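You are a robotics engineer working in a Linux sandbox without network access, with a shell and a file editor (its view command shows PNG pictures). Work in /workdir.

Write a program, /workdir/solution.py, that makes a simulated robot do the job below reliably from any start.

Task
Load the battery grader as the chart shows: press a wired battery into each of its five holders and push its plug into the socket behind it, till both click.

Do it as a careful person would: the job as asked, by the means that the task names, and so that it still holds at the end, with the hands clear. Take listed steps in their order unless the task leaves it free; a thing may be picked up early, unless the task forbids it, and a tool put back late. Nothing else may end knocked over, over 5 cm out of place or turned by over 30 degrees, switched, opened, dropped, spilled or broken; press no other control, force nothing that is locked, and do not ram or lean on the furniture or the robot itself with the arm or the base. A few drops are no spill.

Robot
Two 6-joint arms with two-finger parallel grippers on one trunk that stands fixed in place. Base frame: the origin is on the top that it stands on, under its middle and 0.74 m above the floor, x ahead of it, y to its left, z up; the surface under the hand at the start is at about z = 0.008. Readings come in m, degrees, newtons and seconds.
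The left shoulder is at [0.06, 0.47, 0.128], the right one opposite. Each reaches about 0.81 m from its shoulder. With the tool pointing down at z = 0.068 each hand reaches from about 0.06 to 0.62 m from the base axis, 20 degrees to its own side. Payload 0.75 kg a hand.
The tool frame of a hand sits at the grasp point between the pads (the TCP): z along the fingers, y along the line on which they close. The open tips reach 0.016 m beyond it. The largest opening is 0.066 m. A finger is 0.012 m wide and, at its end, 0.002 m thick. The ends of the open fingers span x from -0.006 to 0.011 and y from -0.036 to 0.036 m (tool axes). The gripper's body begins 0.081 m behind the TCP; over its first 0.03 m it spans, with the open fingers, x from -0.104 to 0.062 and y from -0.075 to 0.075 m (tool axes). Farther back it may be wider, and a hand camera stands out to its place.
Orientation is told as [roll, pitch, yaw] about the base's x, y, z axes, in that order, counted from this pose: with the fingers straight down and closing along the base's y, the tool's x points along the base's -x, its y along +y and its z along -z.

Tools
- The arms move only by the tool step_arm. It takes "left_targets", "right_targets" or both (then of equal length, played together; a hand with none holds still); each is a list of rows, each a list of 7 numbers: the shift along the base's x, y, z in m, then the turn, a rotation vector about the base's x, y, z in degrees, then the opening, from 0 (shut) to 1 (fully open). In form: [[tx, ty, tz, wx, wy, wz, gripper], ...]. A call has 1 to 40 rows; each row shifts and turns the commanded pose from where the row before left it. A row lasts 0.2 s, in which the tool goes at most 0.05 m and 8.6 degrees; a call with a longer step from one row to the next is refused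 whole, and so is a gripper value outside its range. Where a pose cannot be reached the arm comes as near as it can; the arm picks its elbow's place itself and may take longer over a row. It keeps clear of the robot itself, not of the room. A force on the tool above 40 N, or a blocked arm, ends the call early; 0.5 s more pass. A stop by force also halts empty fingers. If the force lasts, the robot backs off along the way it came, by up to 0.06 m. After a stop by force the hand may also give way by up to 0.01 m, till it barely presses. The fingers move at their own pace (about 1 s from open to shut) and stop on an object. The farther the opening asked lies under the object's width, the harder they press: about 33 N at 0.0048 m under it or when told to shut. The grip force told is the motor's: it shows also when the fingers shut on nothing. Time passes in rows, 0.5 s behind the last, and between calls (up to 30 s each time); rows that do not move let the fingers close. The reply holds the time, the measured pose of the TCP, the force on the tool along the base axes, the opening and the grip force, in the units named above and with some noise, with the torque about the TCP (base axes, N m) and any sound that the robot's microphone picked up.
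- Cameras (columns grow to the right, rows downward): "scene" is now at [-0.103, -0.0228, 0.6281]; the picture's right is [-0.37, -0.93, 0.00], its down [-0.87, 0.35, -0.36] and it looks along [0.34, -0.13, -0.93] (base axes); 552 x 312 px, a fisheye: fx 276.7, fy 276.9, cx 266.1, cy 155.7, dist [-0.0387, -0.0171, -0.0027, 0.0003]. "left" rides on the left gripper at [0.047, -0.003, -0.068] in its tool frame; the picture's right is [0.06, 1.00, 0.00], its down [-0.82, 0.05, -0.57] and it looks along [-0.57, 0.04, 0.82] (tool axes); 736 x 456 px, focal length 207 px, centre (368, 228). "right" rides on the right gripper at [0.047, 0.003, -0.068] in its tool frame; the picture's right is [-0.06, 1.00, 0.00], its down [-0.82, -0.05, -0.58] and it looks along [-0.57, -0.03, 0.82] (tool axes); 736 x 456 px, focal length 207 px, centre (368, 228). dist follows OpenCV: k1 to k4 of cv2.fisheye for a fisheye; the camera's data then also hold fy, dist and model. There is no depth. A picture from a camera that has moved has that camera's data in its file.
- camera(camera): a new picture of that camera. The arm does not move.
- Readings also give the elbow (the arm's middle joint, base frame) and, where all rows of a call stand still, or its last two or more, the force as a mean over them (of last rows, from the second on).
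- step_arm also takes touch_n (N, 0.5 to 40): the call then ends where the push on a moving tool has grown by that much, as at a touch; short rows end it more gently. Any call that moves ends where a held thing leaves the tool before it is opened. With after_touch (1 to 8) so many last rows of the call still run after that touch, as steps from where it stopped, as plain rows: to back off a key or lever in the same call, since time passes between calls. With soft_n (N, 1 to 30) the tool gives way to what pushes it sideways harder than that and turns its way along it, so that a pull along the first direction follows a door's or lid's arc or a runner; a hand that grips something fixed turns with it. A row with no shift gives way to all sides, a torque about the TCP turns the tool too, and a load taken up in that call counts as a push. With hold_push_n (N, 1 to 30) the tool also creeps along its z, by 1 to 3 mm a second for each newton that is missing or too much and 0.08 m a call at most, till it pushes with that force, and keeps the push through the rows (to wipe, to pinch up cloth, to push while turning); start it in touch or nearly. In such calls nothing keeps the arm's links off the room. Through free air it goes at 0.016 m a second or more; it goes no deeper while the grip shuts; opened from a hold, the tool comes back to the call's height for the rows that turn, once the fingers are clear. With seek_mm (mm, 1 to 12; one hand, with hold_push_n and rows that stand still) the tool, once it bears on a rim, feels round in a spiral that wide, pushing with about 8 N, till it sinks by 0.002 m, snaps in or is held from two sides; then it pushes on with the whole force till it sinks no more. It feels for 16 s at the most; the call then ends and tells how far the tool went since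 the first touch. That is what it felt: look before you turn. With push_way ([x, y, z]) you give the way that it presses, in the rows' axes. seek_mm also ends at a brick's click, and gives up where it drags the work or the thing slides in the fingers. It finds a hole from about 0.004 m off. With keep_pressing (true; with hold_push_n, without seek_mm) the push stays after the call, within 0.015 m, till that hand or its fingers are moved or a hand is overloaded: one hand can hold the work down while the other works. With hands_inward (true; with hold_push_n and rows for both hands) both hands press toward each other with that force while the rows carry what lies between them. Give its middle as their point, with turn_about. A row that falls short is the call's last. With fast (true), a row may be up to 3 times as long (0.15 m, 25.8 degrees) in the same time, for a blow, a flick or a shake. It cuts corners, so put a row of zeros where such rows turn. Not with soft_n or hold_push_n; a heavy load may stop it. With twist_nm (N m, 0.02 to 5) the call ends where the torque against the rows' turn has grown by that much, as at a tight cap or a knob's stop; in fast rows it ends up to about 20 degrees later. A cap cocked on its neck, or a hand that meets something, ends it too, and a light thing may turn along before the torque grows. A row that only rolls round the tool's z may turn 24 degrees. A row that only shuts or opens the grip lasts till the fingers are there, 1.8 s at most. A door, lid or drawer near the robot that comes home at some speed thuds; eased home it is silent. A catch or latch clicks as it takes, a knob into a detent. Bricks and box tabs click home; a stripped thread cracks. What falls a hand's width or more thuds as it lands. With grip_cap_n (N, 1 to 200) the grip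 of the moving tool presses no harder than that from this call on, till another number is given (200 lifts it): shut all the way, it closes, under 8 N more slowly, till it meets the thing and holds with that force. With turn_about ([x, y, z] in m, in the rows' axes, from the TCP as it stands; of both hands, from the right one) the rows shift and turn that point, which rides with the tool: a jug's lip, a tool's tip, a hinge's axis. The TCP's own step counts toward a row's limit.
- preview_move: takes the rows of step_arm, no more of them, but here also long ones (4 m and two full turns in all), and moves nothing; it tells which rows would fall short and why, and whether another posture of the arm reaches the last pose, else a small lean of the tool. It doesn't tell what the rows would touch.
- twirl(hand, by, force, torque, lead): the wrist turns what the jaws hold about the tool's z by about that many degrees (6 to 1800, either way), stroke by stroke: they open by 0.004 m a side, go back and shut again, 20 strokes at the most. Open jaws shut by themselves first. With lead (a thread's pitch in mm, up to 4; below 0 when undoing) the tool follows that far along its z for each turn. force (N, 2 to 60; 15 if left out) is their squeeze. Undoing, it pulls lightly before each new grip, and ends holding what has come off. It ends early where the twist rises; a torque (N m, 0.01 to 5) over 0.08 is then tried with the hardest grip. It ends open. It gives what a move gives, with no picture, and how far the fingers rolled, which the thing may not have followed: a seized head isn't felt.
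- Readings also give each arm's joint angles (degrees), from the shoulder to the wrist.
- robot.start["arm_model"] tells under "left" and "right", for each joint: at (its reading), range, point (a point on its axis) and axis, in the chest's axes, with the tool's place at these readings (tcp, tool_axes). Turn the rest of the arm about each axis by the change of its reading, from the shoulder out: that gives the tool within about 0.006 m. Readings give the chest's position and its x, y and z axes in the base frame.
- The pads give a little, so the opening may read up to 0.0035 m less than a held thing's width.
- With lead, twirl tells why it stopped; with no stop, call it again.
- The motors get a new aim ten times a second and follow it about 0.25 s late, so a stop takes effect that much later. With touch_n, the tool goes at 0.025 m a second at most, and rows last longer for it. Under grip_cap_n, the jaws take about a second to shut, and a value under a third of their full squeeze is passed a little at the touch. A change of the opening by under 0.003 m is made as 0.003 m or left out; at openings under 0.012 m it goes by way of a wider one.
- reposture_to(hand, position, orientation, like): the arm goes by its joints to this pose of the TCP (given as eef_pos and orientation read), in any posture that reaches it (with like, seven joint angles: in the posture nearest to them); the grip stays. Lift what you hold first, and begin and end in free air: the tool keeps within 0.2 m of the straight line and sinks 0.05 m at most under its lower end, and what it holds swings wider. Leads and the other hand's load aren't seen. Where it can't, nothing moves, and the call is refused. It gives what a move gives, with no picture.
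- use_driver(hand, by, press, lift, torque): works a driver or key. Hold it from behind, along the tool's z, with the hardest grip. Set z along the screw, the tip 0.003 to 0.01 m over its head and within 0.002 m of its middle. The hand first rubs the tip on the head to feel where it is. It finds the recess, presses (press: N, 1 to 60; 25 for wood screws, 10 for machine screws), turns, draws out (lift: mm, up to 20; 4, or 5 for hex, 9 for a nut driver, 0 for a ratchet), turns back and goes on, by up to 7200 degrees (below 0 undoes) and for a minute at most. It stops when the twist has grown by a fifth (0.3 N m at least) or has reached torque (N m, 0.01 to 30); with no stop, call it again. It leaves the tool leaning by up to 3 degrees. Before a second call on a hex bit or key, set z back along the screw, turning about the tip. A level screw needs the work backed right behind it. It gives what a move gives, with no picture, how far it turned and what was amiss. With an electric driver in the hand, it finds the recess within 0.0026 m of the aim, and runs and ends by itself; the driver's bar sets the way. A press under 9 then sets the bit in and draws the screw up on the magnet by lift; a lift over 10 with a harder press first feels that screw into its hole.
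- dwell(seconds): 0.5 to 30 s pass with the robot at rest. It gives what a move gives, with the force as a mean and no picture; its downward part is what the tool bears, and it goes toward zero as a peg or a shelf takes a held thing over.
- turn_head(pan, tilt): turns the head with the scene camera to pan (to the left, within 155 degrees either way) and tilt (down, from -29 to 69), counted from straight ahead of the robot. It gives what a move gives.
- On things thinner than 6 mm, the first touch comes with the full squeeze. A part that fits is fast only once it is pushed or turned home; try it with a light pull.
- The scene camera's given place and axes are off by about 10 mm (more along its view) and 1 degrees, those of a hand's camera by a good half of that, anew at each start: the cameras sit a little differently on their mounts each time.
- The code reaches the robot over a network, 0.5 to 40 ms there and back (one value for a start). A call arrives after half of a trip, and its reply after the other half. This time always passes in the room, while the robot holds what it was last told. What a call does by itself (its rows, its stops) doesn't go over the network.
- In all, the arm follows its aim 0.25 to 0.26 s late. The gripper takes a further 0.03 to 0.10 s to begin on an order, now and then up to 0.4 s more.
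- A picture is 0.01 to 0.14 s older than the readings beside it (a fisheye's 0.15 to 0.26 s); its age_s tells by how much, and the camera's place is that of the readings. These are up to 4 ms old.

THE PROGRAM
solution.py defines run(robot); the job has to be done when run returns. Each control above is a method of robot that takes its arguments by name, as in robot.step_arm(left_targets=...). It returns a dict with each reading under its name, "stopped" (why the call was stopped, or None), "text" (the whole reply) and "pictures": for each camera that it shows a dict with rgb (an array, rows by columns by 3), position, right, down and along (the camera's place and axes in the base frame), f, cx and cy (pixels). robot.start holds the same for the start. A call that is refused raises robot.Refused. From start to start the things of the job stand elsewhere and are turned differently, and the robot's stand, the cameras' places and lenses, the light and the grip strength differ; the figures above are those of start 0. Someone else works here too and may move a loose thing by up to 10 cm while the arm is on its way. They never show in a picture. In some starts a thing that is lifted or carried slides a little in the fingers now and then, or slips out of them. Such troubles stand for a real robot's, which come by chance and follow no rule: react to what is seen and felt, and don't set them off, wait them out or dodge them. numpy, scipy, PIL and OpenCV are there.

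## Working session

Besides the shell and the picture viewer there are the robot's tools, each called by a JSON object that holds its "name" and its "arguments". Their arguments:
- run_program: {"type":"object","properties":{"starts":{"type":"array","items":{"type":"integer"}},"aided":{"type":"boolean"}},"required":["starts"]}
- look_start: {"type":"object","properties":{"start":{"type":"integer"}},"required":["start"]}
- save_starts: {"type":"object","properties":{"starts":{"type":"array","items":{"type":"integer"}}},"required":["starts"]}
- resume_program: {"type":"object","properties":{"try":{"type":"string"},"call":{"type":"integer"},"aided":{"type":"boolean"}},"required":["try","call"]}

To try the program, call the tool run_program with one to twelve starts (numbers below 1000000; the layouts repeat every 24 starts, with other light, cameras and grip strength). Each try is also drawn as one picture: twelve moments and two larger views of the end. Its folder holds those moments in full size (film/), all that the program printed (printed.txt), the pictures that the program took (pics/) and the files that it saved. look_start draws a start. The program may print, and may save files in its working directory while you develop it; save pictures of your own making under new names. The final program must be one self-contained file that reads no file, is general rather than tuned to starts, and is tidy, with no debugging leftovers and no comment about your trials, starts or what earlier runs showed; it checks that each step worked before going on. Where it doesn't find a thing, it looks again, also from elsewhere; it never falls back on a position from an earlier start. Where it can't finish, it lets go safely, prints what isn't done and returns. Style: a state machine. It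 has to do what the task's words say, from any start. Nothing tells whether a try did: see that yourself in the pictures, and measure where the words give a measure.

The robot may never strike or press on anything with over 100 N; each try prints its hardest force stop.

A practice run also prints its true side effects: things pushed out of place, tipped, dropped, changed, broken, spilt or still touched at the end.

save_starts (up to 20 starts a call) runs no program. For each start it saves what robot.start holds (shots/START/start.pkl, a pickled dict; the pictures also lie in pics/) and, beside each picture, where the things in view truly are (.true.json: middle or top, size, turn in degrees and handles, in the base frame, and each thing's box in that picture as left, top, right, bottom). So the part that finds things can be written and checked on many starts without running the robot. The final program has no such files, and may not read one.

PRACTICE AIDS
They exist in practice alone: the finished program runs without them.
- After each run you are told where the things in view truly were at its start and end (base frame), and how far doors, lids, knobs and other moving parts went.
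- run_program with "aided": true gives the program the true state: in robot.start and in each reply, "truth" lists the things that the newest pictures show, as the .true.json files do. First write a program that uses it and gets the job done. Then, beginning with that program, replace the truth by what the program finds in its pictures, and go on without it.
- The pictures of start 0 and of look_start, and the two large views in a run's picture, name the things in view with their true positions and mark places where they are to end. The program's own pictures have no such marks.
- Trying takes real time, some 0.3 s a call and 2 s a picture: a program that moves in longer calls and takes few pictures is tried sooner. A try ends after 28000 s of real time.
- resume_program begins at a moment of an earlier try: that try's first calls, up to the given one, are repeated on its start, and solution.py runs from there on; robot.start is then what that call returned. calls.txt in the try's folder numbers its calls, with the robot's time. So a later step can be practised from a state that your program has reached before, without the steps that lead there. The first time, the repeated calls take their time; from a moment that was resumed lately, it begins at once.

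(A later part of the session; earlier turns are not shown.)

```bash
cd /workdir; cat src/b_wlead.py
```

```text
LEAD_STEPS = 36
LEAD_STEP = LEAD_LENGTH / LEAD_STEPS
BENDS = np.array([(0.0, 0.0)] + [(angle * np.cos(turn), angle * np.sin(turn))
                                 for ring, angle in enumerate(np.array([7, 15, 27, 43, 62]) * DEG)
                                 for turn in (np.arange(8) + ring / 2) * np.pi / 4])


def lead_odds(view):
    """For each pixel, the log odds that a red lead runs there, high up and low down; zero where it may be hidden."""
    level = np.clip(100 * redness(view.smooth) + 100, 0, 255)
    neutral = min(np.median(level[grey(view.smooth) >= grey(view.smooth).mean()]), 100)
    ridge = np.maximum(level - np.maximum(cv2.medianBlur(level.astype(np.uint8), 21), neutral), 0) / 100
    odds = np.log(0.3 + 3 * ridge / (ridge + 0.3))
    blue = ndimage.maximum_filter(blueness(view.smooth), 3) > 0.4
    return np.dstack([np.where(hidden, 0, odds) for hidden in (view.cover, view.cover | blue & (odds < 0))]).astype(np.float32)


def read_at(view, odds, points):
    """The log odds of a lead at a grid of world points; zero outside of the picture."""
    grid = np.clip(view.pixels(apply(inv(view.camera), points)), -9, 9999).astype(np.float32)
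    high, low = cv2.remap(odds, grid[..., 0], grid[..., 1], cv2.INTER_LINEAR).transpose(2, 0, 1)
    return np.where(points[..., 2] > HOLDER_Z + 2 * CELL_R, high, low)


def root_odds(views, cell):
    """The mean log odds that a lead leaves a battery's +x end."""
    stubs = apply(cell, MM * GRID[GRID[:, 0] == 0][:, None] + np.outer(CELL_HALF + MM * np.arange(1.5, 6), AHEAD))
    odds = [read_at(view, lead_odds(view), stubs) for view in views]
    return np.max(np.mean(np.sum(odds, axis=0) / np.maximum(np.count_nonzero(odds, axis=0), 1), axis=1))


def trace_lead(views, cell, thorough=False, others=()):
    """Follow the lead from a battery's +x end through several pictures, by a beam search, past the traces of others.

    Gives the best trace of each likely length, the best of all first: its points, and the mean
    log odds of a step in one picture. A thorough search is wider, and also goes on under what covers the lead.
    """
    layers = [lead_odds(view) for view in views]
    for (view, layer), other in product(zip(views, layers), others):
        pixels = np.clip(view.pixels(apply(inv(view.camera), other)), -9999, 9999)
        cv2.polylines(layer, [pixels.round().astype(np.int32)], False, (0, 0), 5)
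    places = apply(cell, (CELL_HALF, 0, 0) + 1.5 * MM * GRID[GRID[:, 0] == 0])
    ways = np.tile(cell[:3, 0], (len(places), 1))
    scores, trails, covered = np.zeros(len(places)), places[:, None], np.zeros(len(places), bool)
    beam = 2500 if thorough else 500
    traces = []
    for step in range(1, LEAD_STEPS + 6):
        bends = BENDS * (1.4 if step < 5 else 1)
        across = unit(np.cross(ways, (0.01, 0.02, 1)))
        aside = bends[:, :1] * across[:, None] + bends[:, 1:] * np.cross(ways, across)[:, None]
        angle = np.linalg.norm(bends, axis=1)
        turned = np.cos(angle)[:, None] * ways[:, None] + np.sinc(angle / np.pi)[:, None] * aside
        ends = places[:, None] + LEAD_STEP * turned
        odds = [sum(read_at(view, layer, ends - back * turned) for back in (0, LEAD_STEP / 2)) / 2
                for view, layer in zip(views, layers)]
        seen = np.count_nonzero(odds, axis=0)
        gain = np.sum(odds, axis=0) / np.maximum(seen, 2) - 0.25 * (seen == 0) + 0.5 * np.minimum(np.min(odds, axis=0), 0)
        missed = gain < -0.4
        gain[missed & covered[:, None] & thorough] = -0.4
        local = apply(inv(cell), ends)
        inside = (np.abs(local[..., 0]) < CELL_HALF) & (np.linalg.norm(local[..., 1:], axis=2) < CELL_R - 1.5 * MM)
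        sunk = ends[..., 2] < ground(ends, -5 * MM) - 3 * MM
        total = (scores[:, None] + gain - inside - 2 * sunk - np.log1p((np.linalg.norm(BENDS, axis=1) / (25 * DEG)) ** 2)).ravel()
        order = np.argsort(-total)[:30 * beam]
        ends, turned = ends.reshape(-1, 3), turned.reshape(-1, 3)
        bins = (np.round(np.c_[ends[order] / size, turned[order] * 2]).astype(np.int64) @ 1000 ** np.arange(6) for size in (1.2 * MM, 5 * MM))
        keep = order[np.union1d(*(np.sort(np.unique(labels, return_index=True)[1])[:beam] for labels in bins))]
        places, ways, scores, covered = ends[keep], turned[keep], total[keep], missed.ravel()[keep]
        trails = np.concatenate([trails[keep // len(BENDS)], places[:, None]], axis=1)
        if step >= LEAD_STEPS - 2:
            traces.append((trails[0], scores[0] / (step + 1)))
    return sorted(traces, key=lambda trace: -trace[1] * len(trace[0]))


def trace_own_lead(views, cell, rivals, thorough):
    """The traces of a battery's lead. A stretch that a rival battery's trace shares goes to the one that needs it more."""
    traces, taken = trace_lead(views, cell, thorough), []
    for rival in rivals:
        (lead, score), (other, rivals_score) = traces[0], trace_lead(views, rival)[0]
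        if np.count_nonzero(gaps_between(lead, other) < 5 * MM) > 4:
            without = trace_lead(views, cell, True, taken + [other])
            if score - without[0][1] < rivals_score - trace_lead(views, rival, True, [lead])[0][1]:
                traces, taken = without, taken + [other]
    return traces


def lone_pieces(views, lead):
    """The pieces of a lead that have no other lead close beside them, from its far end back: (length up to it, pose)."""
    layers = [lead_odds(view) for view in views]
    beside = MM * np.array([[(x, side * y, z) for x in (-4, 0, 4)] for side in (1, -1) for y in (6, 7.5, 9, 10.5) for z in (-5, -2.5, 0)])
    pieces = []
    for index in range(len(lead) - 5, 8, -2):
        piece = pointing(lead[index], lead[index + 2] - lead[index - 2])
        own, others = (np.mean([read_at(view, layer, points) for view, layer in zip(views, layers)], axis=(0, 2)).max()
                       for points in (lead[None, index - 1:index + 2], apply(piece, beside)))
        if others < 0 < own:
            pieces.append((index * LEAD_LENGTH / max(len(lead) - 1, LEAD_STEPS), piece))
    return pieces
```

```bash
cd /workdir; sed -n 1,380p src/e_job.py
```

```text
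# ---------------------------------------------------------------------------- the job

State = Enum("State", "FIND_GRADER CALIBRATE PLAN SURVEY INSPECT CHOOSE FETCH PICK_CELL CARRY_CELL PRESS_CELL CHECK_CELL "
                      "FIND_PLUG RELAY PICK_PLUG CARRY_PLUG TOUCH_PANEL PUSH_PLUG CHECK_PLUG MEND FINISH")
SIDES = {"left": 1, "right": -1}
CHANNELS = (0, 1, 4, 3, 2)
TRIES = 8
TRAVEL_Z = 0.16
LIFT = 0.19
CELL_HOLD = (0.002, 0, -0.003)
CELL_GRIP, PLUG_GRIP = (0.014, 0.021), (0.009, 0.012)
# Forces of the pushes. A battery that does not click is slid to and fro, off the holder's end walls.
CELL_FORCES = np.array([(ahead, 0, -down) for down, ahead in (
    (0, 0), (0, 0), (3, 0), (7, 0), (11, 0), (15, 0), (20, 0), (16, 12), (21, 12), (16, -12), (21, -12), (25, 0), (31, 0))])
TOUCH_FORCES = np.outer((0, 0, 0, 0, 1, 2, 3), AHEAD)
PLUG_FORCES = np.outer((0, 0, 1, 3, 6, 10, 13, 16, 19, 22, 34), AHEAD)
MENDING_N = (0, 3, 7, 11, 15, 19, 23, 27)
# The battery's way down: how far behind and over its seat it is, and its pitch in degrees.
LAYING = ((0.055, 0.18, 15), (0.055, 0.15, 15), (0.028, 0.125, 15), (0.003, 0.085, 10), (-0.003, 0.045, 0), (0, 0.025, 0))
# The fingertips' way that lays down a battery which hangs by its lead: how far ahead and how high they are.
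TOWING = ((0, 0.235), (0, 0.2), (0.06, 0.165), (0.125, 0.1), (0.18, 0.04), (0.205, 0.025), (0.24, 0.022))
# Where to look at a place from: the fingertips' x and y from it and their height, yaw and tilt in degrees.
HIGH = ((0.10, 0.05, 0.15, 0, 10), (0.05, -0.05, 0.15, 0, 5))
STEEP = ((0.0, -0.04, 0.11, 0, 5), (0.045, 0, 0.11, 0, -5), (0.0, 0.04, 0.11, 0, 5))
OVERHEAD = ((0.04, -0.015, 0.11, 0, -5), (0.04, 0.015, 0.11, 0, -5))
SLANT = ((-0.06, -0.025, 0.12, 22, 20), (-0.07, 0, 0.14, 0, 12), (-0.06, 0.025, 0.12, -22, 20))


class Setback(Exception):
    """A step that did not work."""


def need(condition, trouble):
    if not condition:
        raise Setback(trouble)


def squared(held):
    """A held thing's pose in the tool frame, once the pads have centred and squared it."""
    x = unit(held[:3, 0] * (1, 0, 1))
    y = np.array([0, np.sign(held[1, 1]), 0])
    return pose(np.stack([x, y, np.cross(x, y)], axis=1), held[:3, 3] * (1, 0, 1))


def plug_hold(plug, angles):
    """The deepest hold on a plug, in its frame, that keeps the gripper clear; None if there is none."""
    plug = shifted(plug, z=sinking(apply(plug, PLUG_CORNERS)))
    holds = (tip_pose((x * MM, 0, z * MM), *angles) for z, x in product((-4.5, -3, -1.5, 0), (9, 7)))
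    return next((hold for hold in holds if is_clear(plug @ hold, 0.021) and is_clear(drawn_back(plug @ hold, 0.02), 0.03)), None)


def plug_grasps(plug):
    """The ways to take a plug so that it can be pushed home, the best first: its pose, either side up, and the tool's angles on it."""
    ways = []
    for face, *angles in product((plug, rolled(plug, np.pi)), (0, 15, -15, 28, -28), (30, 38, 22, 45), (0, 9, -9)):
        lean = np.arccos(-(face @ tip_pose((0, 0, 0), *np.multiply(angles, DEG)))[2, 2]) / DEG
        hold = plug_hold(face, np.multiply(angles, DEG)) if lean < 72 else None
        if hold is not None:
            cost = np.abs(np.subtract(angles, (0, 30, 0))) @ (0.12, 0.2, 0.25) + max(lean - 55, 0) / 5 + apply(hold, TIP)[2] / MM
            ways.append((cost, face, np.multiply(angles, DEG)))
    return [way[1:] for way in sorted(ways, key=lambda way: way[0])]


def pinches(piece, twist):
    """The tool poses that pinch a piece of lead and keep the gripper clear, the best first."""
    place = piece[:3, 3] + (0, 0, sinking(piece[None, :3, 3] - (0, 0, 1.5 * MM)))
    pitch = np.clip(np.arcsin(piece[2, 0]), -15 * DEG, 40 * DEG)
    for tilt, roll in product((pitch, pitch + 20 * DEG, 0), (twist, 0, 25 * DEG, -25 * DEG)):
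        tools = (drawn_back(tip_pose(place, heading(piece), tilt, roll), -depth * MM) for depth in (5, 3, 1.3))
        tool = next((tool for tool in tools if is_clear(tool, 0.014) and is_clear(drawn_back(tool, 0.02), 0.02)), None)
        if tool is not None:
            yield tool


class Battery:
    """A battery: where the survey saw it and, once it is inspected, its pose and its lead."""

    def __init__(self, spot, side):
        self.spot, self.side, self.inspected = spot, side, False
        self.pose = self.lead = self.views = None

    def tail(self):
        """Where its lead ends, in its own frame."""
        return apply(inv(self.pose), self.lead[-1])

    def curled(self):
        """Whether its plug lies anywhere but straight ahead of it."""
        return np.linalg.norm(self.tail()[:2] - (0.17, 0)) > 0.035

    def tucked(self):
        """Whether its lead runs back so close to it that the holder would trap the lead."""
        x, y, z = apply(inv(self.pose), self.lead[3:]).T
        return np.any((np.abs(x) < CELL_HALF - 0.005) & (np.hypot(y, z) < 0.015) & (z < 0.004))

    def lies_under(self, other):
        """Whether lifting this one would drag the other: of two crossed leads, the shorter arm is on top."""
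        for one, two, lead_low in ((self, other, True), (other, self, False)):
            local = apply(inv(two.pose), one.lead[2:])
            over = (np.abs(local[:, 0]) < CELL_HALF) & (np.abs(local[:, 1]) < CELL_R / 2)
            if over.any():
                return (local[over, 2].mean() < CELL_R / 2) == lead_low
        gaps = np.linalg.norm(self.lead[:, None, :2] - other.lead[:, :2], axis=2)
        mine, theirs = np.unravel_index(np.argmin(gaps), gaps.shape)
        return gaps.min() < 0.005 and theirs < mine


class Job:
    """The state machine: each state's method does one step, checks it, and names the next state."""

    def __init__(self, robot):
        self.robot = robot
        self.hands = {side: Hand(robot, side) for side in SIDES}
        self.hand = self.hands["left"]
        self.scene_fix = None
        self.loose, self.seated, self.plugged, self.checked = [], {}, set(), set()
        self.battery = self.channel = self.plug = self.lead = self.views = self.held = self.mending = None
        self.goal, self.failures, self.bad_spots = "setup", Counter(), []
        self.touches = 0

    # Getting about.

    def rise(self, hand, height=TRAVEL_Z):
        if hand.tip()[2] < height - 0.02:
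            hand.move(shifted(hand.tool(), z=height - hand.tip()[2]))

    def park(self, hand):
        """Take a hand out of the other's way and out of the scene camera's view."""
        place = apply(hand.stand, (0.28, 0.47 * SIDES[hand.side], 0.2))
        if np.linalg.norm(hand.tip() - place) > 0.03:
            self.rise(hand)
            hand.opening = FULL_OPENING
            hand.move(tip_pose(place))

    def take(self, hand):
        """Go on with this hand."""
        for other in self.hands.values():
            if other is not hand:
                self.park(other)
        self.hand = hand

    def hands_for(self, thing):
        """Both hands, the one that is nearer to a thing first."""
        return sorted(self.hands.values(), key=lambda hand: hand.stretch(tip_pose(thing[:3, 3])))

    def come_near(self, hand, tool, opening, onward):
        """Bring a hand close to a grasp, if it can reach that and go on from there."""
        self.take(hand)
        self.rise(hand, 0.13)
        before = drawn_back(tool, 0.02)
        above = shifted(before, z=max(0.03, 0.12 - apply(before, TIP)[2]))
        hand.opening = opening
        if not hand.reaches(above, tool, *onward):
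            return False
        need(hand.move(above, shifted(before, z=0.015)) and hand.move(before, pace=0.015), "the hand's way is blocked")
        return True

    def pinch_lead(self, hands, views, lead, routes, twist=0.0):
        """Pinch a lead as near to its plug as there is room and reach, lift it, and give a route to carry it along."""
        for (length, piece), hand in product(lone_pieces(views, lead), hands):
            for tool in pinches(piece, twist):
                route = next((route for route in routes(tool, length) if hand.can_link([tool] + route)), None)
                if route is not None and self.come_near(hand, tool, 0.02, route):
                    note("pinch", round(length, 3), pp(piece), (tool_angles(tool) / DEG).round(), (tool_angles(route[-1]) / DEG).round())
                    hand.find_grader(hand.look())
                    hand.opening = 0.015
                    need(hand.settle(drawn_back(tool, 0.005), 1.5 * MM, 4), "the fingers do not get to the lead")
                    hand.send([hand.stepped(hand.command, 0.008 * tool[:3, 2])] * 2)
                    hand.grip(0)
                    need(hand.move(route[0], pace=0.012), "the lead is caught")
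                    view = hand.look()
                    keep("pinched", hand.tool(), [view])
                    return route[1:]
        raise Setback("there is no room for the fingers at the lead")

    def holds(self, widths):
        return self.hand.opening == 0 and widths[0] < self.hand.value("width") < widths[1]

    def release(self, opening):
        self.hand.grip(opening)
        self.hand.move(drawn_back(self.hand.tool(), 0.03), pace=0.015)

    # Looking.

    def scene(self, pan):
        """A picture of the scene camera, with the camera's place as the robot tells it."""
        self.robot.turn_head(pan=pan, tilt=68)
        view = View(self.robot.camera(camera="scene")["pictures"]["scene"])
        view.camera = view.told
        return view

    def look_at(self, place, stations):
        """Pictures of a place from those of the stations that the hand gets to."""
        self.rise(self.hand, 0.13)
        self.hand.opening = FULL_OPENING
        views = [self.hand.look_from(tip_pose((place[0] + x, place[1] + y, z), yaw * DEG, tilt * DEG))
                 for x, y, z, yaw, tilt in stations]
        return [view for view in views if view is not None]

    def new_spots(self, view, known):
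        """The loose batteries in a picture that are not among the known ones."""
        taken = known + [seat_pose(channel) for channel in self.seated]
        cells = find_cells(view, (-0.08, 0), (0.33, 0.66), 2 * MM)
        return [cell for cell in cells if abs(apply(inv(self.hand.stand), cell[:3, 3])[1]) < 0.6
                and all(distance(cell, other) > 0.018 for other in taken)]

    def see_cell(self, view, guess, radius, heights):
        """The pose of the battery that lies nearest to a guess, or None."""
        fits = []
        for height in heights:
            cells = find_cells(view, guess[:2, 3], (radius + 0.04,) * 2, 1.5 * MM, height)
            if cells:
                cell = min(cells, key=lambda cell: distance(cell, guess))
                cell = cell if cell[:3, 0] @ guess[:3, 0] > 0 else reversed_pose(cell)
                spread = [1e-4, (3 if height < 0.015 else 12) * DEG, 10 * DEG, 0.005, 0.005, 0.005]
                fits.append(Fit(view, cell_outline, view.camera, cell, spread, (8, 5, 3, 2)))
        best = max(fits, key=lambda fit: fit.count, default=None)
        return best.pose if best and best.count >= 25 else None

    def follow_lead(self, views, cell, rivals=()):
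        """The traces of a battery's lead. Adds pictures while in doubt."""
        for index in (4, 18, None):
            traces = trace_own_lead(views, cell, rivals, thorough=len(views) > 5)
            lead, score = traces[0]
            unseen = sum(view.shows(lead) for view in views) < 2
            note("lead", len(views), round(score, 2), unseen.sum(), apply(inv(cell), lead[-1]).round(3))
            if index is None or score > 0.2 and unseen.sum() < 3:
                return traces
            views += self.look_at(lead[unseen].mean(axis=0) if unseen.sum() >= 3 and score > 0 else lead[index], STEEP)

    def see_held_cell(self):
        """Find how the battery now lies in the hand."""
        hand = self.hand
        need(self.holds(CELL_GRIP), "the battery has slipped out")
        view = hand.look()
        hand.find_grader(view)
        spread = [1e-4, 3 * DEG, 1.5 * DEG, 0.005, 0.001, 0.003]
        fits = [Fit(view, cell_outline, hand.mount, self.held @ pose(None, (x, 0, 0)), spread, (12, 6, 3, 2))
                for x in (0, -0.008, 0.008)]
        fit = max(fits, key=lambda fit: fit.count)
        note("held cell", pp(inv(self.held) @ fit.pose), [f.count for f in fits])
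        need(fit.count >= 25, "the battery is not seen between the fingers")
        self.held = fit.pose

    def see_held_plug(self):
        """A fit of the plug in the hand."""
        hand = self.hand
        need(self.holds(PLUG_GRIP), "the plug has slipped out")
        view = hand.look()
        hand.find_grader(view)
        fit = fit_held_plug(view, hand.mount, self.held)
        note("held plug", pp(inv(self.held) @ fit.pose), np.bincount(fit.matched[:, 9].astype(int), minlength=5), "at", pp(inv(socket_pose(self.channel)) @ hand.tool() @ fit.pose))
        keep("held", hand.tool() @ fit.pose, [view])
        need(fit.count >= 9, "the plug is not seen between the fingers")
        return fit

    # Setting up.

    def find_grader(self):
        for hand in self.hands.values():
            self.park(hand)
        for pan in (0, 20, -20):
            view = self.scene(pan)
            row = find_holder_row(view, (0.28, 0), (0.3, 0.4))
            if row is not None:
                self.scene_fix = righted(view.told, row) @ inv(view.told)
                for hand in self.hands.values():
                    hand.stand = inv(flat_pose((*row[0], 0), row[1]))
                return State.CALIBRATE
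        raise Setback("the grader is not in sight")

    def calibrate(self):
        for hand in self.hands.values():
            side = SIDES[hand.side]
            self.take(hand)
            pictures = [View(self.robot.start["pictures"][hand.side])]
            for x, y, z in ((0.015, 0.10, 0.17), (0.02, 0.06, 0.21), (0.0, 0.13, 0.20), (0.04, 0.08, 0.24)):
                hand.move(tip_pose((x, side * y, z)))
                pictures.append(hand.look())
                if not any(hand.find_mount(view) for view in pictures):
                    continue
                view = pictures[-1]
                view.camera = hand.tool() @ hand.mount
                row = find_holder_row(view, (0, 0), (0.12, 0.25))
                if row is not None and hand.find_grader(view, righted(view.camera, row), (8, 5, 3, 2)):
                    break
            else:
                raise Setback(f"the {hand.side} camera does not find the grader")
            for place, yaw, tilt in (((0.02, 0.12, 0.08), -0.5, 0.3), ((0, 0.10, 0.06), 0, 0), ((0.06, 0.08, 0.06), 0, 0.6)):
                if hand.move(tip_pose(np.multiply(place, (1, side, 1)), side * yaw, tilt)):
                    hand.find_grader(hand.look(), reaches=(12, 6, 3, 2))
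        return State.PLAN

    def plan(self):
        """Batteries come first, then the plugs, those of curled leads before the others, and last a look at each channel."""
        self.held = None
        channels = [channel for channel in CHANNELS if channel in self.seated and self.failures[channel] < TRIES]
        unplugged = [channel for channel in channels if channel not in self.plugged]
        unchecked = [channel for channel in channels if channel not in self.checked]
        if len(self.seated) < len(CHANNELS) and self.failures["battery"] < 2 * TRIES:
            self.goal, self.checked = "battery", set()
            return State.SURVEY
        if unplugged:
            self.goal = min(unplugged, key=lambda channel: (self.failures[channel] // 2, not self.seated[channel].curled()))
            self.checked = set()
        elif unchecked:
            self.goal = min(unchecked)
        else:
            return State.FINISH
        return State.CHECK_CELL

    # The batteries.

    def survey(self):
        """Find the loose batteries; what is known of one that has not moved is kept."""
        for hand in self.hands.values():
            self.park(hand)
        spots = []
        for pan in (0, 35, -35):
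            if len(spots) + len(self.seated) < len(CHANNELS):
                view = self.scene(pan)
                view.camera = self.scene_fix @ view.told
                spots += self.new_spots(view, spots)
        for side, x, y in [(side, x, y) for side in SIDES for x in (-0.1, 0.1) for y in (0.1, 0.35)]:
            if not spots or self.failures["battery"] > 2 and len(spots) + len(self.seated) < len(CHANNELS):
                self.take(self.hands[side])
                for view in self.look_at((x, SIDES[side] * y), ((0, 0, 0.22, 0, 0),)):
                    spots += self.new_spots(view, spots)
        need(spots, "no loose battery is in sight")
        self.loose = [next((known for known in self.loose if distance(known.spot, spot) < 0.005
                            and abs(known.spot[:3, 0] @ spot[:3, 0]) > 0.99), Battery(spot, self.hands_for(spot)[0].side)) for spot in spots]
        return State.INSPECT

    def inspect(self):
        """Find each new battery's pose, the end from which its lead leaves, and the lead."""
        for battery in sorted(self.loose, key=lambda battery: battery.spot[1, 3]):
            if battery.inspected:
                continue
            self.take(self.hands[battery.side])
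            heights = (CELL_R, 0.025, TOP_Z + CELL_R) if ground(battery.spot[:3, 3], 0.04) else (CELL_R,)
            views = self.look_at(battery.spot[:3, 3], HIGH + STEEP)
            cells = (self.see_cell(view, battery.spot, 0.05, heights) for view in views[::-1])
            cell = next((cell for cell in cells if cell is not None), None)
            if cell is None:
                continue
            ends = cell, reversed_pose(cell)
            odds = [root_odds(views, end) for end in ends]
            note("cell", pp(cell), np.round(odds, 2))
            if max(odds) > max(min(odds), 0) + 0.15:
                battery.pose, battery.views = ends[np.argmax(odds)], views
                battery.lead, score = self.follow_lead(views, battery.pose)[0]
                battery.inspected = score > 0.15
                keep("table", battery.pose, views)
        return State.CHOOSE

    def holder_for_curled(self, battery, free):
        """The holder from which a curled lead puts its plug on the most open ground."""
        def cost(channel):
            place = apply(seat_pose(channel), battery.tail())
            crowd = sum(ground(place, margin) > PLATE_Z for margin in (0.01, 0.02, 0.03, 0.04, 0.05))
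            return crowd + 3 * self.failures["holder", channel]
        return min(free, key=cost)

    def troubles_at(self, battery):
        return sum(distance(battery.pose, spot) < 0.02 for spot in self.bad_spots)

    def choose(self):
        """Choose the next battery and its holder: from the top down, from the middle out, curled leads last."""
        known = [battery for battery in self.loose if battery.lead is not None]
        if not known:
            self.loose = []
            raise Setback("no loose battery and its lead can be made out")
        battery = min(known, key=lambda one: (self.troubles_at(one), sum(one.lies_under(two) for two in known if two is not one),
                                              one.curled(), abs(one.pose[1, 3])))
        mates = [other for other in known if other.side == battery.side]
        free = [channel for channel in sorted(CHANNELS)[::SIDES[battery.side]] if channel not in self.seated][:len(mates)]
        for other in mates:
            if other is not battery and other.curled() and len(free) > 1:
                free.remove(self.holder_for_curled(other, free))
        self.channel = (self.holder_for_curled(battery, free) if battery.curled()
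```

```bash
cd /workdir; sed -n 380,750p src/e_job.py
```

```text
        self.channel = (self.holder_for_curled(battery, free) if battery.curled()
                        else min(free[::-1], key=lambda channel: self.failures["holder", channel] // 3))
        self.battery = battery
        self.loose.remove(battery)
        self.take(self.hands[battery.side])
        note("chose", pp(battery.pose), battery.tail().round(3), "->", self.channel, [(i, j) for i, a in enumerate(known) for j, b in enumerate(known) if a is not b and a.lies_under(b)])
        self.bad_spots.append(battery.pose)
        tries = self.troubles_at(battery)
        return State.FETCH if tries % 3 == 0 or battery.tucked() and tries < 3 else State.PICK_CELL

    def open_strip(self):
        """The near end of a strip of bench beside the grader that is clear of the robot, the chart and the other batteries."""
        hand = self.hand
        others = [apply(other.spot, np.outer((-1, 0, 1), CELL_HALF * AHEAD)) for other in self.loose]
        others = np.vstack([np.empty((0, 3))] + others + [other.lead for other in self.loose if other.lead is not None])
        shoulder = apply(hand.stand, hand.chain.shoulder)[:2]

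        def room(end):
            along, across = (others[:, :2] - end).T
            free = np.min(np.abs(across[np.abs(along - 0.13) < 0.17]), initial=0.05)
            return min(free, np.linalg.norm(end - shoulder) - 0.18, abs(shoulder[1]) + 0.07 - abs(end[1]))

        return max((np.array([x, SIDES[hand.side] * y]) for x, least in ((-0.09, 0.26), (0.04, 0.35))
                    for y in np.arange(least, 0.44, 0.02)), key=room)

    def fetch(self):
        """Lift a battery by its lead, which pulls that straight, and lay it out on open bench."""
        need(self.channel not in self.plugged, "a battery whose plug is in cannot be taken")
        hand, lead = self.hand, self.battery.lead
        x, y = self.open_strip()

        def routes(tool, _):
            start, angles = apply(tool, TIP), tool_angles(tool)
            for share in (1, 0.5, 0):
                yield [tip_pose((*(start + min(t, share) * (lead[0] - start))[:2], z), *(angles + t * ((0, 35 * DEG, 0) - angles)))
                       for t, z in ((0, start[2] + 0.02), (0.5, 0.11), (1, 0.16), (1, TOWING[0][1]))
                       ] + [tip_pose((x + ahead, y, z), 0, min(3 * z, 35 * DEG)) for ahead, z in TOWING]

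        route = self.pinch_lead([hand], self.battery.views, lead, routes)
        need(hand.move(*route, pace=0.012), "the battery is caught")
        self.failures["battery"] += 1
        self.release(0.024)
        return State.SURVEY

    def holding(self, cell, held):
        """The tool pose that has the battery at `cell`, rolled about its axis as far as the reach demands."""
        tools = [cell @ pose(rot((-SIDES[self.hand.side] * roll * DEG, 0, 0))) @ inv(held) for roll in range(0, 45, 3)]
        return next((tool for tool in tools if self.hand.stretch(tool) < 0.95), tools[-1])

    def laying_path(self, grasp, held):
        """Tool poses that lift a battery till its lead hangs free, set its plug on top of the grader and end over the holder.

        A battery whose plug is in already stays low.
        """
        seat = seat_pose(self.channel)
        path = [self.holding(pitched(shifted(seat, x=x, z=z), pitch * DEG), held) for x, z, pitch in LAYING]
        return [shifted(grasp, z=0.04)] + path[-2:] if self.channel in self.plugged else [shifted(grasp, z=LIFT)] + path

    def pick_cell(self):
        hand, cell = self.hand, self.battery.pose
        self.rise(hand)
        hand.opening = 0.04
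        for roll, tilt in product((0, 20, -20), (15, 25, 5, -10)):
            hold = tip_pose(CELL_HOLD, 0, tilt * DEG, roll * DEG)
            grasp, held = cell @ hold, squared(inv(hold))
            if hand.reaches(shifted(grasp, z=0.12), grasp, *self.laying_path(grasp, held), self.holding(seat_pose(self.channel), held)):
                break
        else:
            return State.FETCH
        need(hand.move(shifted(grasp, z=0.12), shifted(grasp, z=0.04)), "the way to the battery is blocked")
        for opening in (0.034, 0.028):
            seen = self.see_cell(hand.look(), cell, 0.02, (cell[2, 3],))
            need(seen is not None and distance(seen, cell) < 0.02 and seen[:3, 0] @ cell[:3, 0] > 0.95,
                 "the battery is no longer where it was")
            cell, hand.opening = seen, opening
            hand.settle(shifted(cell @ hold, z=0.02), 1.5 * MM, 3)
        hand.settle(cell @ hold, 1 * MM, 4)
        need(np.linalg.norm(hand.tip() - apply(cell @ hold, TIP)) < 0.005, "the fingers do not get around the battery")
        hand.grip(0)
        need(self.holds(CELL_GRIP), "the fingers missed the battery")
        self.held = squared(inv(hand.tool()) @ cell)
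        return State.CARRY_CELL

    def carry_cell(self):
        hand = self.hand
        path = self.laying_path(hand.tool(), self.held)
        for poses, pace in ((path[:1], 0.012), (path[1:2], 0.025), (path[2:], 0.015)):
            need(hand.move(*poses, pace=pace), "the way to the holder is blocked")
            need(self.holds(CELL_GRIP), "the battery has slipped out")
        return State.PRESS_CELL

    def press_cell(self):
        hand, seat = self.hand, shifted(seat_pose(self.channel), x=1 * MM)  # the arm swings back as it presses
        for _ in range(2):
            self.see_held_cell()
            hand.move(shifted(self.holding(seat, self.held), z=0.024), pace=0.015)
            self.see_held_cell()
            target, middle = self.holding(seat, self.held), self.held[:3, 3]
            need(hand.approach(shifted(target, z=0.012), middle, DOWN, 0.008), "the battery does not get over its holder")
            if hand.press(target, middle, DOWN, CELL_FORCES):
                self.seated[self.channel] = self.battery
                self.failures["battery"] = 0
                self.release(0.03)
                return State.PLAN
            self.failures["holder", self.channel] += 1
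            hand.move(shifted(target, z=0.03), pace=0.015)
        raise Setback("the battery did not click into its holder")

    def check_cell(self):
        """See that a battery is still in its holder, and down at both ends."""
        self.channel = self.goal
        seat = seat_pose(self.channel)
        self.take(self.hands_for(seat)[0])
        views = self.look_at(seat[:3, 3], STEEP[::2])
        need(views, "the holder cannot be looked at")
        spread = [1e-4, 10 * DEG, 0.3 * DEG, 2 * MM, 0.2 * MM, 5 * MM]
        fits = [Fit(view, cell_outline, view.camera, seat, spread, (12, 6, 3, 2)) for view in views]
        cell = nudged(seat, np.mean([fit.step for fit in fits], axis=0))
        rise = cell[2, 3] + abs(cell[2, 0]) * CELL_HALF - seat[2, 3]
        note("seat", pp(inv(seat) @ cell), [fit.count for fit in fits], round(rise / MM, 1))
        if max(fit.count for fit in fits) < 32 or distance(cell, seat) > 4 * MM:
            del self.seated[self.channel]
            raise Setback("the battery has left its holder")
        if rise > 3.5 * MM:
            self.mending = self.holding(cell, inv(tip_pose(CELL_HOLD, 0, 15 * DEG))), 0.028, DOWN
            return State.MEND
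        return State.CHECK_PLUG if self.channel in self.plugged else State.FIND_PLUG

    # The plugs.

    def swing(self, tool, point, length, end):
        """Tool poses that lift a held point of the lead and swing it round the lead's root, unwinding it, to over `end`."""
        root = apply(seat_pose(self.channel), CELL_HALF * AHEAD)
        start, ways = apply(tool, point) - root, np.diff(self.lead[:int(length / LEAD_STEP):3], axis=0)
        angles, final = tool_angles(tool), tool_angles(end)
        angles[0] = np.unwrap(np.r_[0, np.arctan2(ways[:, 1], ways[:, 0]), angles[0]])[-1]
        passed = np.vstack([AHEAD, self.lead[3:int(length / LEAD_STEP)] - root, start])
        bearing = np.unwrap(np.arctan2(passed[:, 1], passed[:, 0]))[-1]
        height = min(0.055, 0.6 * length)
        radii = np.minimum(np.linalg.norm([apply(end, point)[:2] - root[:2], start[:2]], axis=1), np.sqrt((0.85 * length) ** 2 - height ** 2))
        path = [shifted(tool, *(-0.006 * unit(start[:2])), 0.012)]
        for t in np.linspace(1, 0, int(max(abs(angles[0]), abs(bearing)) / 0.5) + 2):
            turn = tip_pose(root, *(final + t * (angles - final)))[:3, :3]
            place = root + rot((0, 0, t * bearing)) @ (np.interp(t, (0, 1), radii), 0, height)
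            path.append(pose(turn, place - turn @ point))
        return path + [end]

    def plugging_path(self, plug, held):
        """Tool poses that bring a plug to the front of its socket.

        From the top of the grader it comes in a little askew, so that the lead bows away from the middle.
        """
        y, side = CHANNEL_Y[self.channel], 1 if self.channel < 3 else -1
        front = flat_pose((0.078, y, 0.04), 0)
        if plug[0, 3] > PANEL_X - 0.01 and plug[2, 3] > TOP_Z and plug[0, 0] > 0.5:
            way = [shifted(plug, -0.006, 0, 0.012)] + [pitched(flat_pose((x, y + side * 0.008, z), -side * 20 * DEG), pitch * DEG)
                                                       for x, z, pitch in ((0.125, 0.078, 15), (0.082, 0.07, 5))]
        else:
            return self.swing(plug @ inv(held), held[:3, 3], LEAD_LENGTH, front @ inv(held))
        return [frame @ inv(held) for frame in way + [front]]

    def find_plug(self):
        """Follow a seated battery's lead to its plug."""
        seat, home = seat_pose(self.channel), socket_pose(self.channel)
        self.take(self.hands_for(home)[0])
        curled = self.seated[self.channel].tail()[0] < 0.12
        self.views = self.look_at((0.05, seat[1, 3]), STEEP) if curled else self.look_at((0.15, seat[1, 3]), SLANT)
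        need(len(self.views) > 1, "the lead cannot be looked at")
        for stations in (None, STEEP, SLANT):
            if stations:
                self.views += self.look_at(self.lead[-1], stations)
            traces = self.follow_lead(self.views, seat, [seat_pose(other) for other in self.seated if abs(other - self.channel) == 1])
            self.plug, score, self.lead = locate_plug(self.views, traces)
            note("plug", len(self.views), pp(self.plug), round(score))
            keep("plug", self.plug, self.views)
            if np.linalg.norm(apply(self.plug, NOSE_TIP) - apply(home, PLUG_NOSE[0] * AHEAD)) < 4 * MM and self.plug[0, 0] > 0.95:
                return State.CHECK_PLUG
            if score > (65 if stations is None else 50) and belongs(self.views, self.plug, self.lead):
                return State.RELAY if self.failures[self.goal] % 3 == 2 else State.PICK_PLUG
        self.plug, self.lead = None, traces[0][0]
        return State.RELAY

    def relay(self):
        """Lay a lead whose plug cannot be taken straight ahead, up to the top of the grader, and roll the plug flat."""
        root = apply(seat_pose(self.channel), CELL_HALF * AHEAD)
        twist = 0 if self.plug is None else np.arctan(self.plug[2, 1] / (self.plug[2, 2] + 1e-9)) / 2

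        def routes(tool, length):
            for share, height, tilt in product((2, 1, 0), (0.048, 0.06), (20, 0, 35)):
                place = root + 0.88 * length * unit(np.array([0.11, 0, height]))
                route = self.swing(tool, TIP - (0, 0, 0.005), length, tip_pose(place, 0, tilt * DEG, tool_angles(tool)[2] - share * twist))
                if all(is_clear(tool, 0.012) for tool in route[1:]):
                    yield route

        route = self.pinch_lead(self.hands_for(socket_pose(self.channel)), self.views, self.lead, routes, twist)
        need(self.hand.move(*route[:-1], pace=0.012) and self.hand.move(route[-1], pace=0.008), "the lead is caught")
        self.failures[self.goal] += 1
        self.release(0.024)
        return State.CHECK_CELL if self.failures[self.goal] < TRIES else State.PLAN

    def come_to_plug(self):
        """Bring a hand close to the best grasp on the plug that it can carry on from. Gives that grasp, or None."""
        home = socket_pose(self.channel)
        for (plug, angles), hand in product(plug_grasps(self.plug), self.hands_for(home)):
            hold = plug_hold(plug, angles)
            grasp, held = plug @ hold, squared(inv(hold))
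            path = self.plugging_path(grasp @ held, held)
            if (hand.can_link([grasp] + path + [home @ inv(held)]) and all(is_clear(tool, 0.012) for tool in path[1:])
                    and self.come_near(hand, grasp, 0.03, path)):
                return plug, angles, hold
        return None

    def see_plug(self, guess, doubt):
        """The pose of the plug before the open fingers."""
        view = self.hand.look()
        self.hand.find_grader(view)
        plug, score = fit_plug(sights_of([view], (2, 1.3, 0.8)), guess, np.r_[5 * DEG, doubt, 5 * DEG, [1.5 * MM] * 3])
        note("pregrasp", pp(plug), round(score))
        keep("pregrasp", plug, [view])
        need(score > 12, "the plug is no longer where it was")
        return plug

    def pick_plug(self):
        for _ in range(2):
            grasp = self.come_to_plug()
            if grasp is None:
                return State.RELAY
            guess, angles, hold = grasp
            self.plug = self.see_plug(guess, 10 * DEG)
            if not angles[::2].any() or np.linalg.norm(between(guess, self.plug)[:3]) < 10 * DEG:
                break
        hand = self.hand
        hand.opening = 0.022
        hand.settle(drawn_back(self.plug @ hold, 0.008), 1 * MM, 4)
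        plug = self.see_plug(self.plug, 5 * DEG)
        deeper = plug_hold(plug, angles)
        need(hand.settle(plug @ (hold if deeper is None else deeper), 1 * MM, 4), "the fingers do not get around the plug")
        hand.grip(0)
        note("width", hand.value("width"), (angles / DEG).round(), (apply(inv(plug), hand.tip()) / MM).round(1))
        need(self.holds(PLUG_GRIP), "the fingers do not have the plug by its sides")
        self.held = squared(inv(hand.tool()) @ plug)
        return State.CARRY_PLUG

    def carry_plug(self):
        hand = self.hand
        *over, front = self.plugging_path(hand.tool() @ self.held, self.held)
        need(hand.move(*over, pace=0.012) and hand.settle(over[-1], 4 * MM, 3) and hand.move(front, pace=0.012),
             "the way to the socket is blocked")
        self.held, self.touches = self.see_held_plug().pose, 0
        return State.TOUCH_PANEL

    def nose_at(self, depth, height=0):
        """The tool pose that has the plug's nose that deep in the panel and that far over the socket's middle."""
        return shifted(socket_pose(self.channel), x=PLUG_BODY[1, 0] - NOSE_TIP[0] + depth, z=height) @ inv(self.held)

    def touch_panel(self):
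        """A picture tells only along which ray the plug's tip lies; a light touch over the socket tells how far.

        The tip counts as seen only before the plain yellow between the hole and the mark's upper edge.
        """
        hand, nose = self.hand, apply(self.held, NOSE_TIP)
        self.touches += 1
        need(self.touches < 5, "the plug does not click into its socket")
        need(hand.approach(self.nose_at(-0.003, 0.0047), nose, AHEAD, 0.010), "the plug does not get to the panel")
        hand.press(self.nose_at(0.005, 0.0047), nose, AHEAD, TOUCH_FORCES, stay=True)
        fit = self.see_held_plug()
        on_yellow = np.count_nonzero(fit.matched[:, 9] == SHADED_YELLOW) >= 8
        held = fit.pose if on_yellow else pitched(self.held, 6 * DEG)
        eye, edge = apply(hand.tool(), hand.mount[:3, 3]), apply(hand.tool() @ held, PLUG_NOSE[1] * (1, 0, 1))
        shift = (edge - eye) * (PANEL_X - edge[0]) / (edge - eye)[0]
        note("touch", (shift / MM).round(1), round(((edge + shift)[2] - SOCKET_Z) / MM, 1))
        self.held = shifted(held, *(hand.tool()[:3, :3].T @ shift))
        hand.relax()
        need(np.linalg.norm(shift) < 0.007, "the plug does not touch the panel where it should")
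        need(is_clear(self.nose_at(0.003), 0.011), "the fingers hold the plug too near to its nose")
        return State.PUSH_PLUG if on_yellow and (edge + shift)[2] > SOCKET_Z + 4.4 * MM else State.TOUCH_PANEL

    def push_plug(self):
        hand, nose = self.hand, apply(self.held, NOSE_TIP)
        need(hand.approach(self.nose_at(-0.001), nose, AHEAD, 0.012), "the plug does not get to its socket")
        if not hand.press(self.nose_at(0.007), nose, AHEAD, PLUG_FORCES, entered=6.3 * MM):
            hand.move(self.nose_at(-0.012), pace=0.01)
            self.held = self.see_held_plug().pose
            return State.TOUCH_PANEL
        self.plugged.add(self.channel)
        self.failures[self.goal] = min(self.failures[self.goal], TRIES - 3)
        self.release(0.022)
        return State.PLAN

    def check_plug(self):
        """See from above that a plug is all the way in its socket."""
        home = socket_pose(self.channel)
        views = self.look_at(home[:3, 3], OVERHEAD)
        need(views, "the socket cannot be looked at")
        gap, score = plug_gap(views, home)
        note("gap", gap / MM, round(score), [plug_gap([view], home)[0] / MM for view in views])
        keep("home", home, views)
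        self.plugged.discard(self.channel)
        need(score > 8 * len(views), "the plug is not in its socket")
        self.plugged.add(self.channel)
        if gap > 3 * MM:
            self.mending = shifted(home, x=-gap) @ tip_pose((0.007, 0, -0.0045), 0, 30 * DEG), 0.022, AHEAD
            return State.MEND
        self.checked.add(self.channel)
        return State.PLAN

    # Setbacks, and the end.

    def mend(self):
        """Take hold of a battery or a plug that stands a little out of its place, and press it home."""
        hand, (tool, opening, way) = self.hand, self.mending
        self.checked.clear()
        need(self.come_near(hand, tool, opening, []), "it is out of reach")
        hand.find_grader(hand.look())
        need(hand.settle(tool, 1 * MM, 4), "the fingers do not get around it")
        hand.grip(0)
        hand.press(shifted(hand.tool(), *(0.005 * way)), TIP, way, np.outer(MENDING_N, way))
        self.failures[self.goal] += 1
        self.release(opening)
        return State.PLAN

    def finish(self):
        for hand in self.hands.values():
            self.park(hand)
        for channel in sorted(set(CHANNELS) - self.checked):
            lack = ("has no battery" if channel not in self.seated else "is not plugged in" if channel not in self.plugged
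                    else "could not be confirmed by sight")
            print(f"Not done: CH {channel + 1} {lack}.")

    def let_go(self):
        """Set down what the hand holds, a battery on its holder or on the bench and a plug on top of the grader, and draw back."""
        hand = self.hand
        hand.relax()
        if self.held is not None and self.holds(CELL_GRIP):
            place = self.holding(shifted(seat_pose(self.channel), z=0.008), self.held)
            if np.linalg.norm(apply(place, TIP) - hand.tip()) > 0.04 and self.channel not in self.plugged:
                place = flat_pose((*self.open_strip() + (0.03, 0), CELL_R + 0.001), 0) @ inv(self.held)
                self.rise(hand, LIFT)
                hand.move(*(shifted(place, x=x, z=z) for x, z in ((0.1, LIFT), (0.08, 0.12), (0, 0.02))), pace=0.02)
            hand.settle(place, 1.5 * MM, 3)
        elif self.held is not None and self.holds(PLUG_GRIP):
            y = CHANNEL_Y[self.channel]
            way = [pitched(flat_pose((x, y, z), 0), pitch * DEG) @ inv(self.held)
                   for x, z, pitch in ((0.085, 0.04, 0), (0.09, 0.075, 10), (0.147, 0.074, 20))]
            hand.move(*way, pace=0.012)
            hand.settle(way[-1], 3 * MM, 2)
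        elif hand.opening == 0 and self.goal == "battery":
            hand.move(tip_pose((*hand.tip()[:2], ground(hand.tip(), 0.05) + 0.03)), pace=0.015)
        self.release(max(hand.opening, 0.028))
        self.rise(hand)

    def step(self, state):
        """Run one state, and give the next."""
        try:
            return getattr(self, state.name.lower())()
        except (Setback, self.robot.Refused) as trouble:
            print(f"{state.name}: {trouble}")
            self.failures[self.goal] += 1
            self.let_go()
            if self.goal == "setup":
                return State.FIND_GRADER if self.failures["setup"] < TRIES else State.FINISH
            return State.PLAN


def run(robot):
    job, state = Job(robot), State.FIND_GRADER
    while state is not None:
        state = job.step(state)
```

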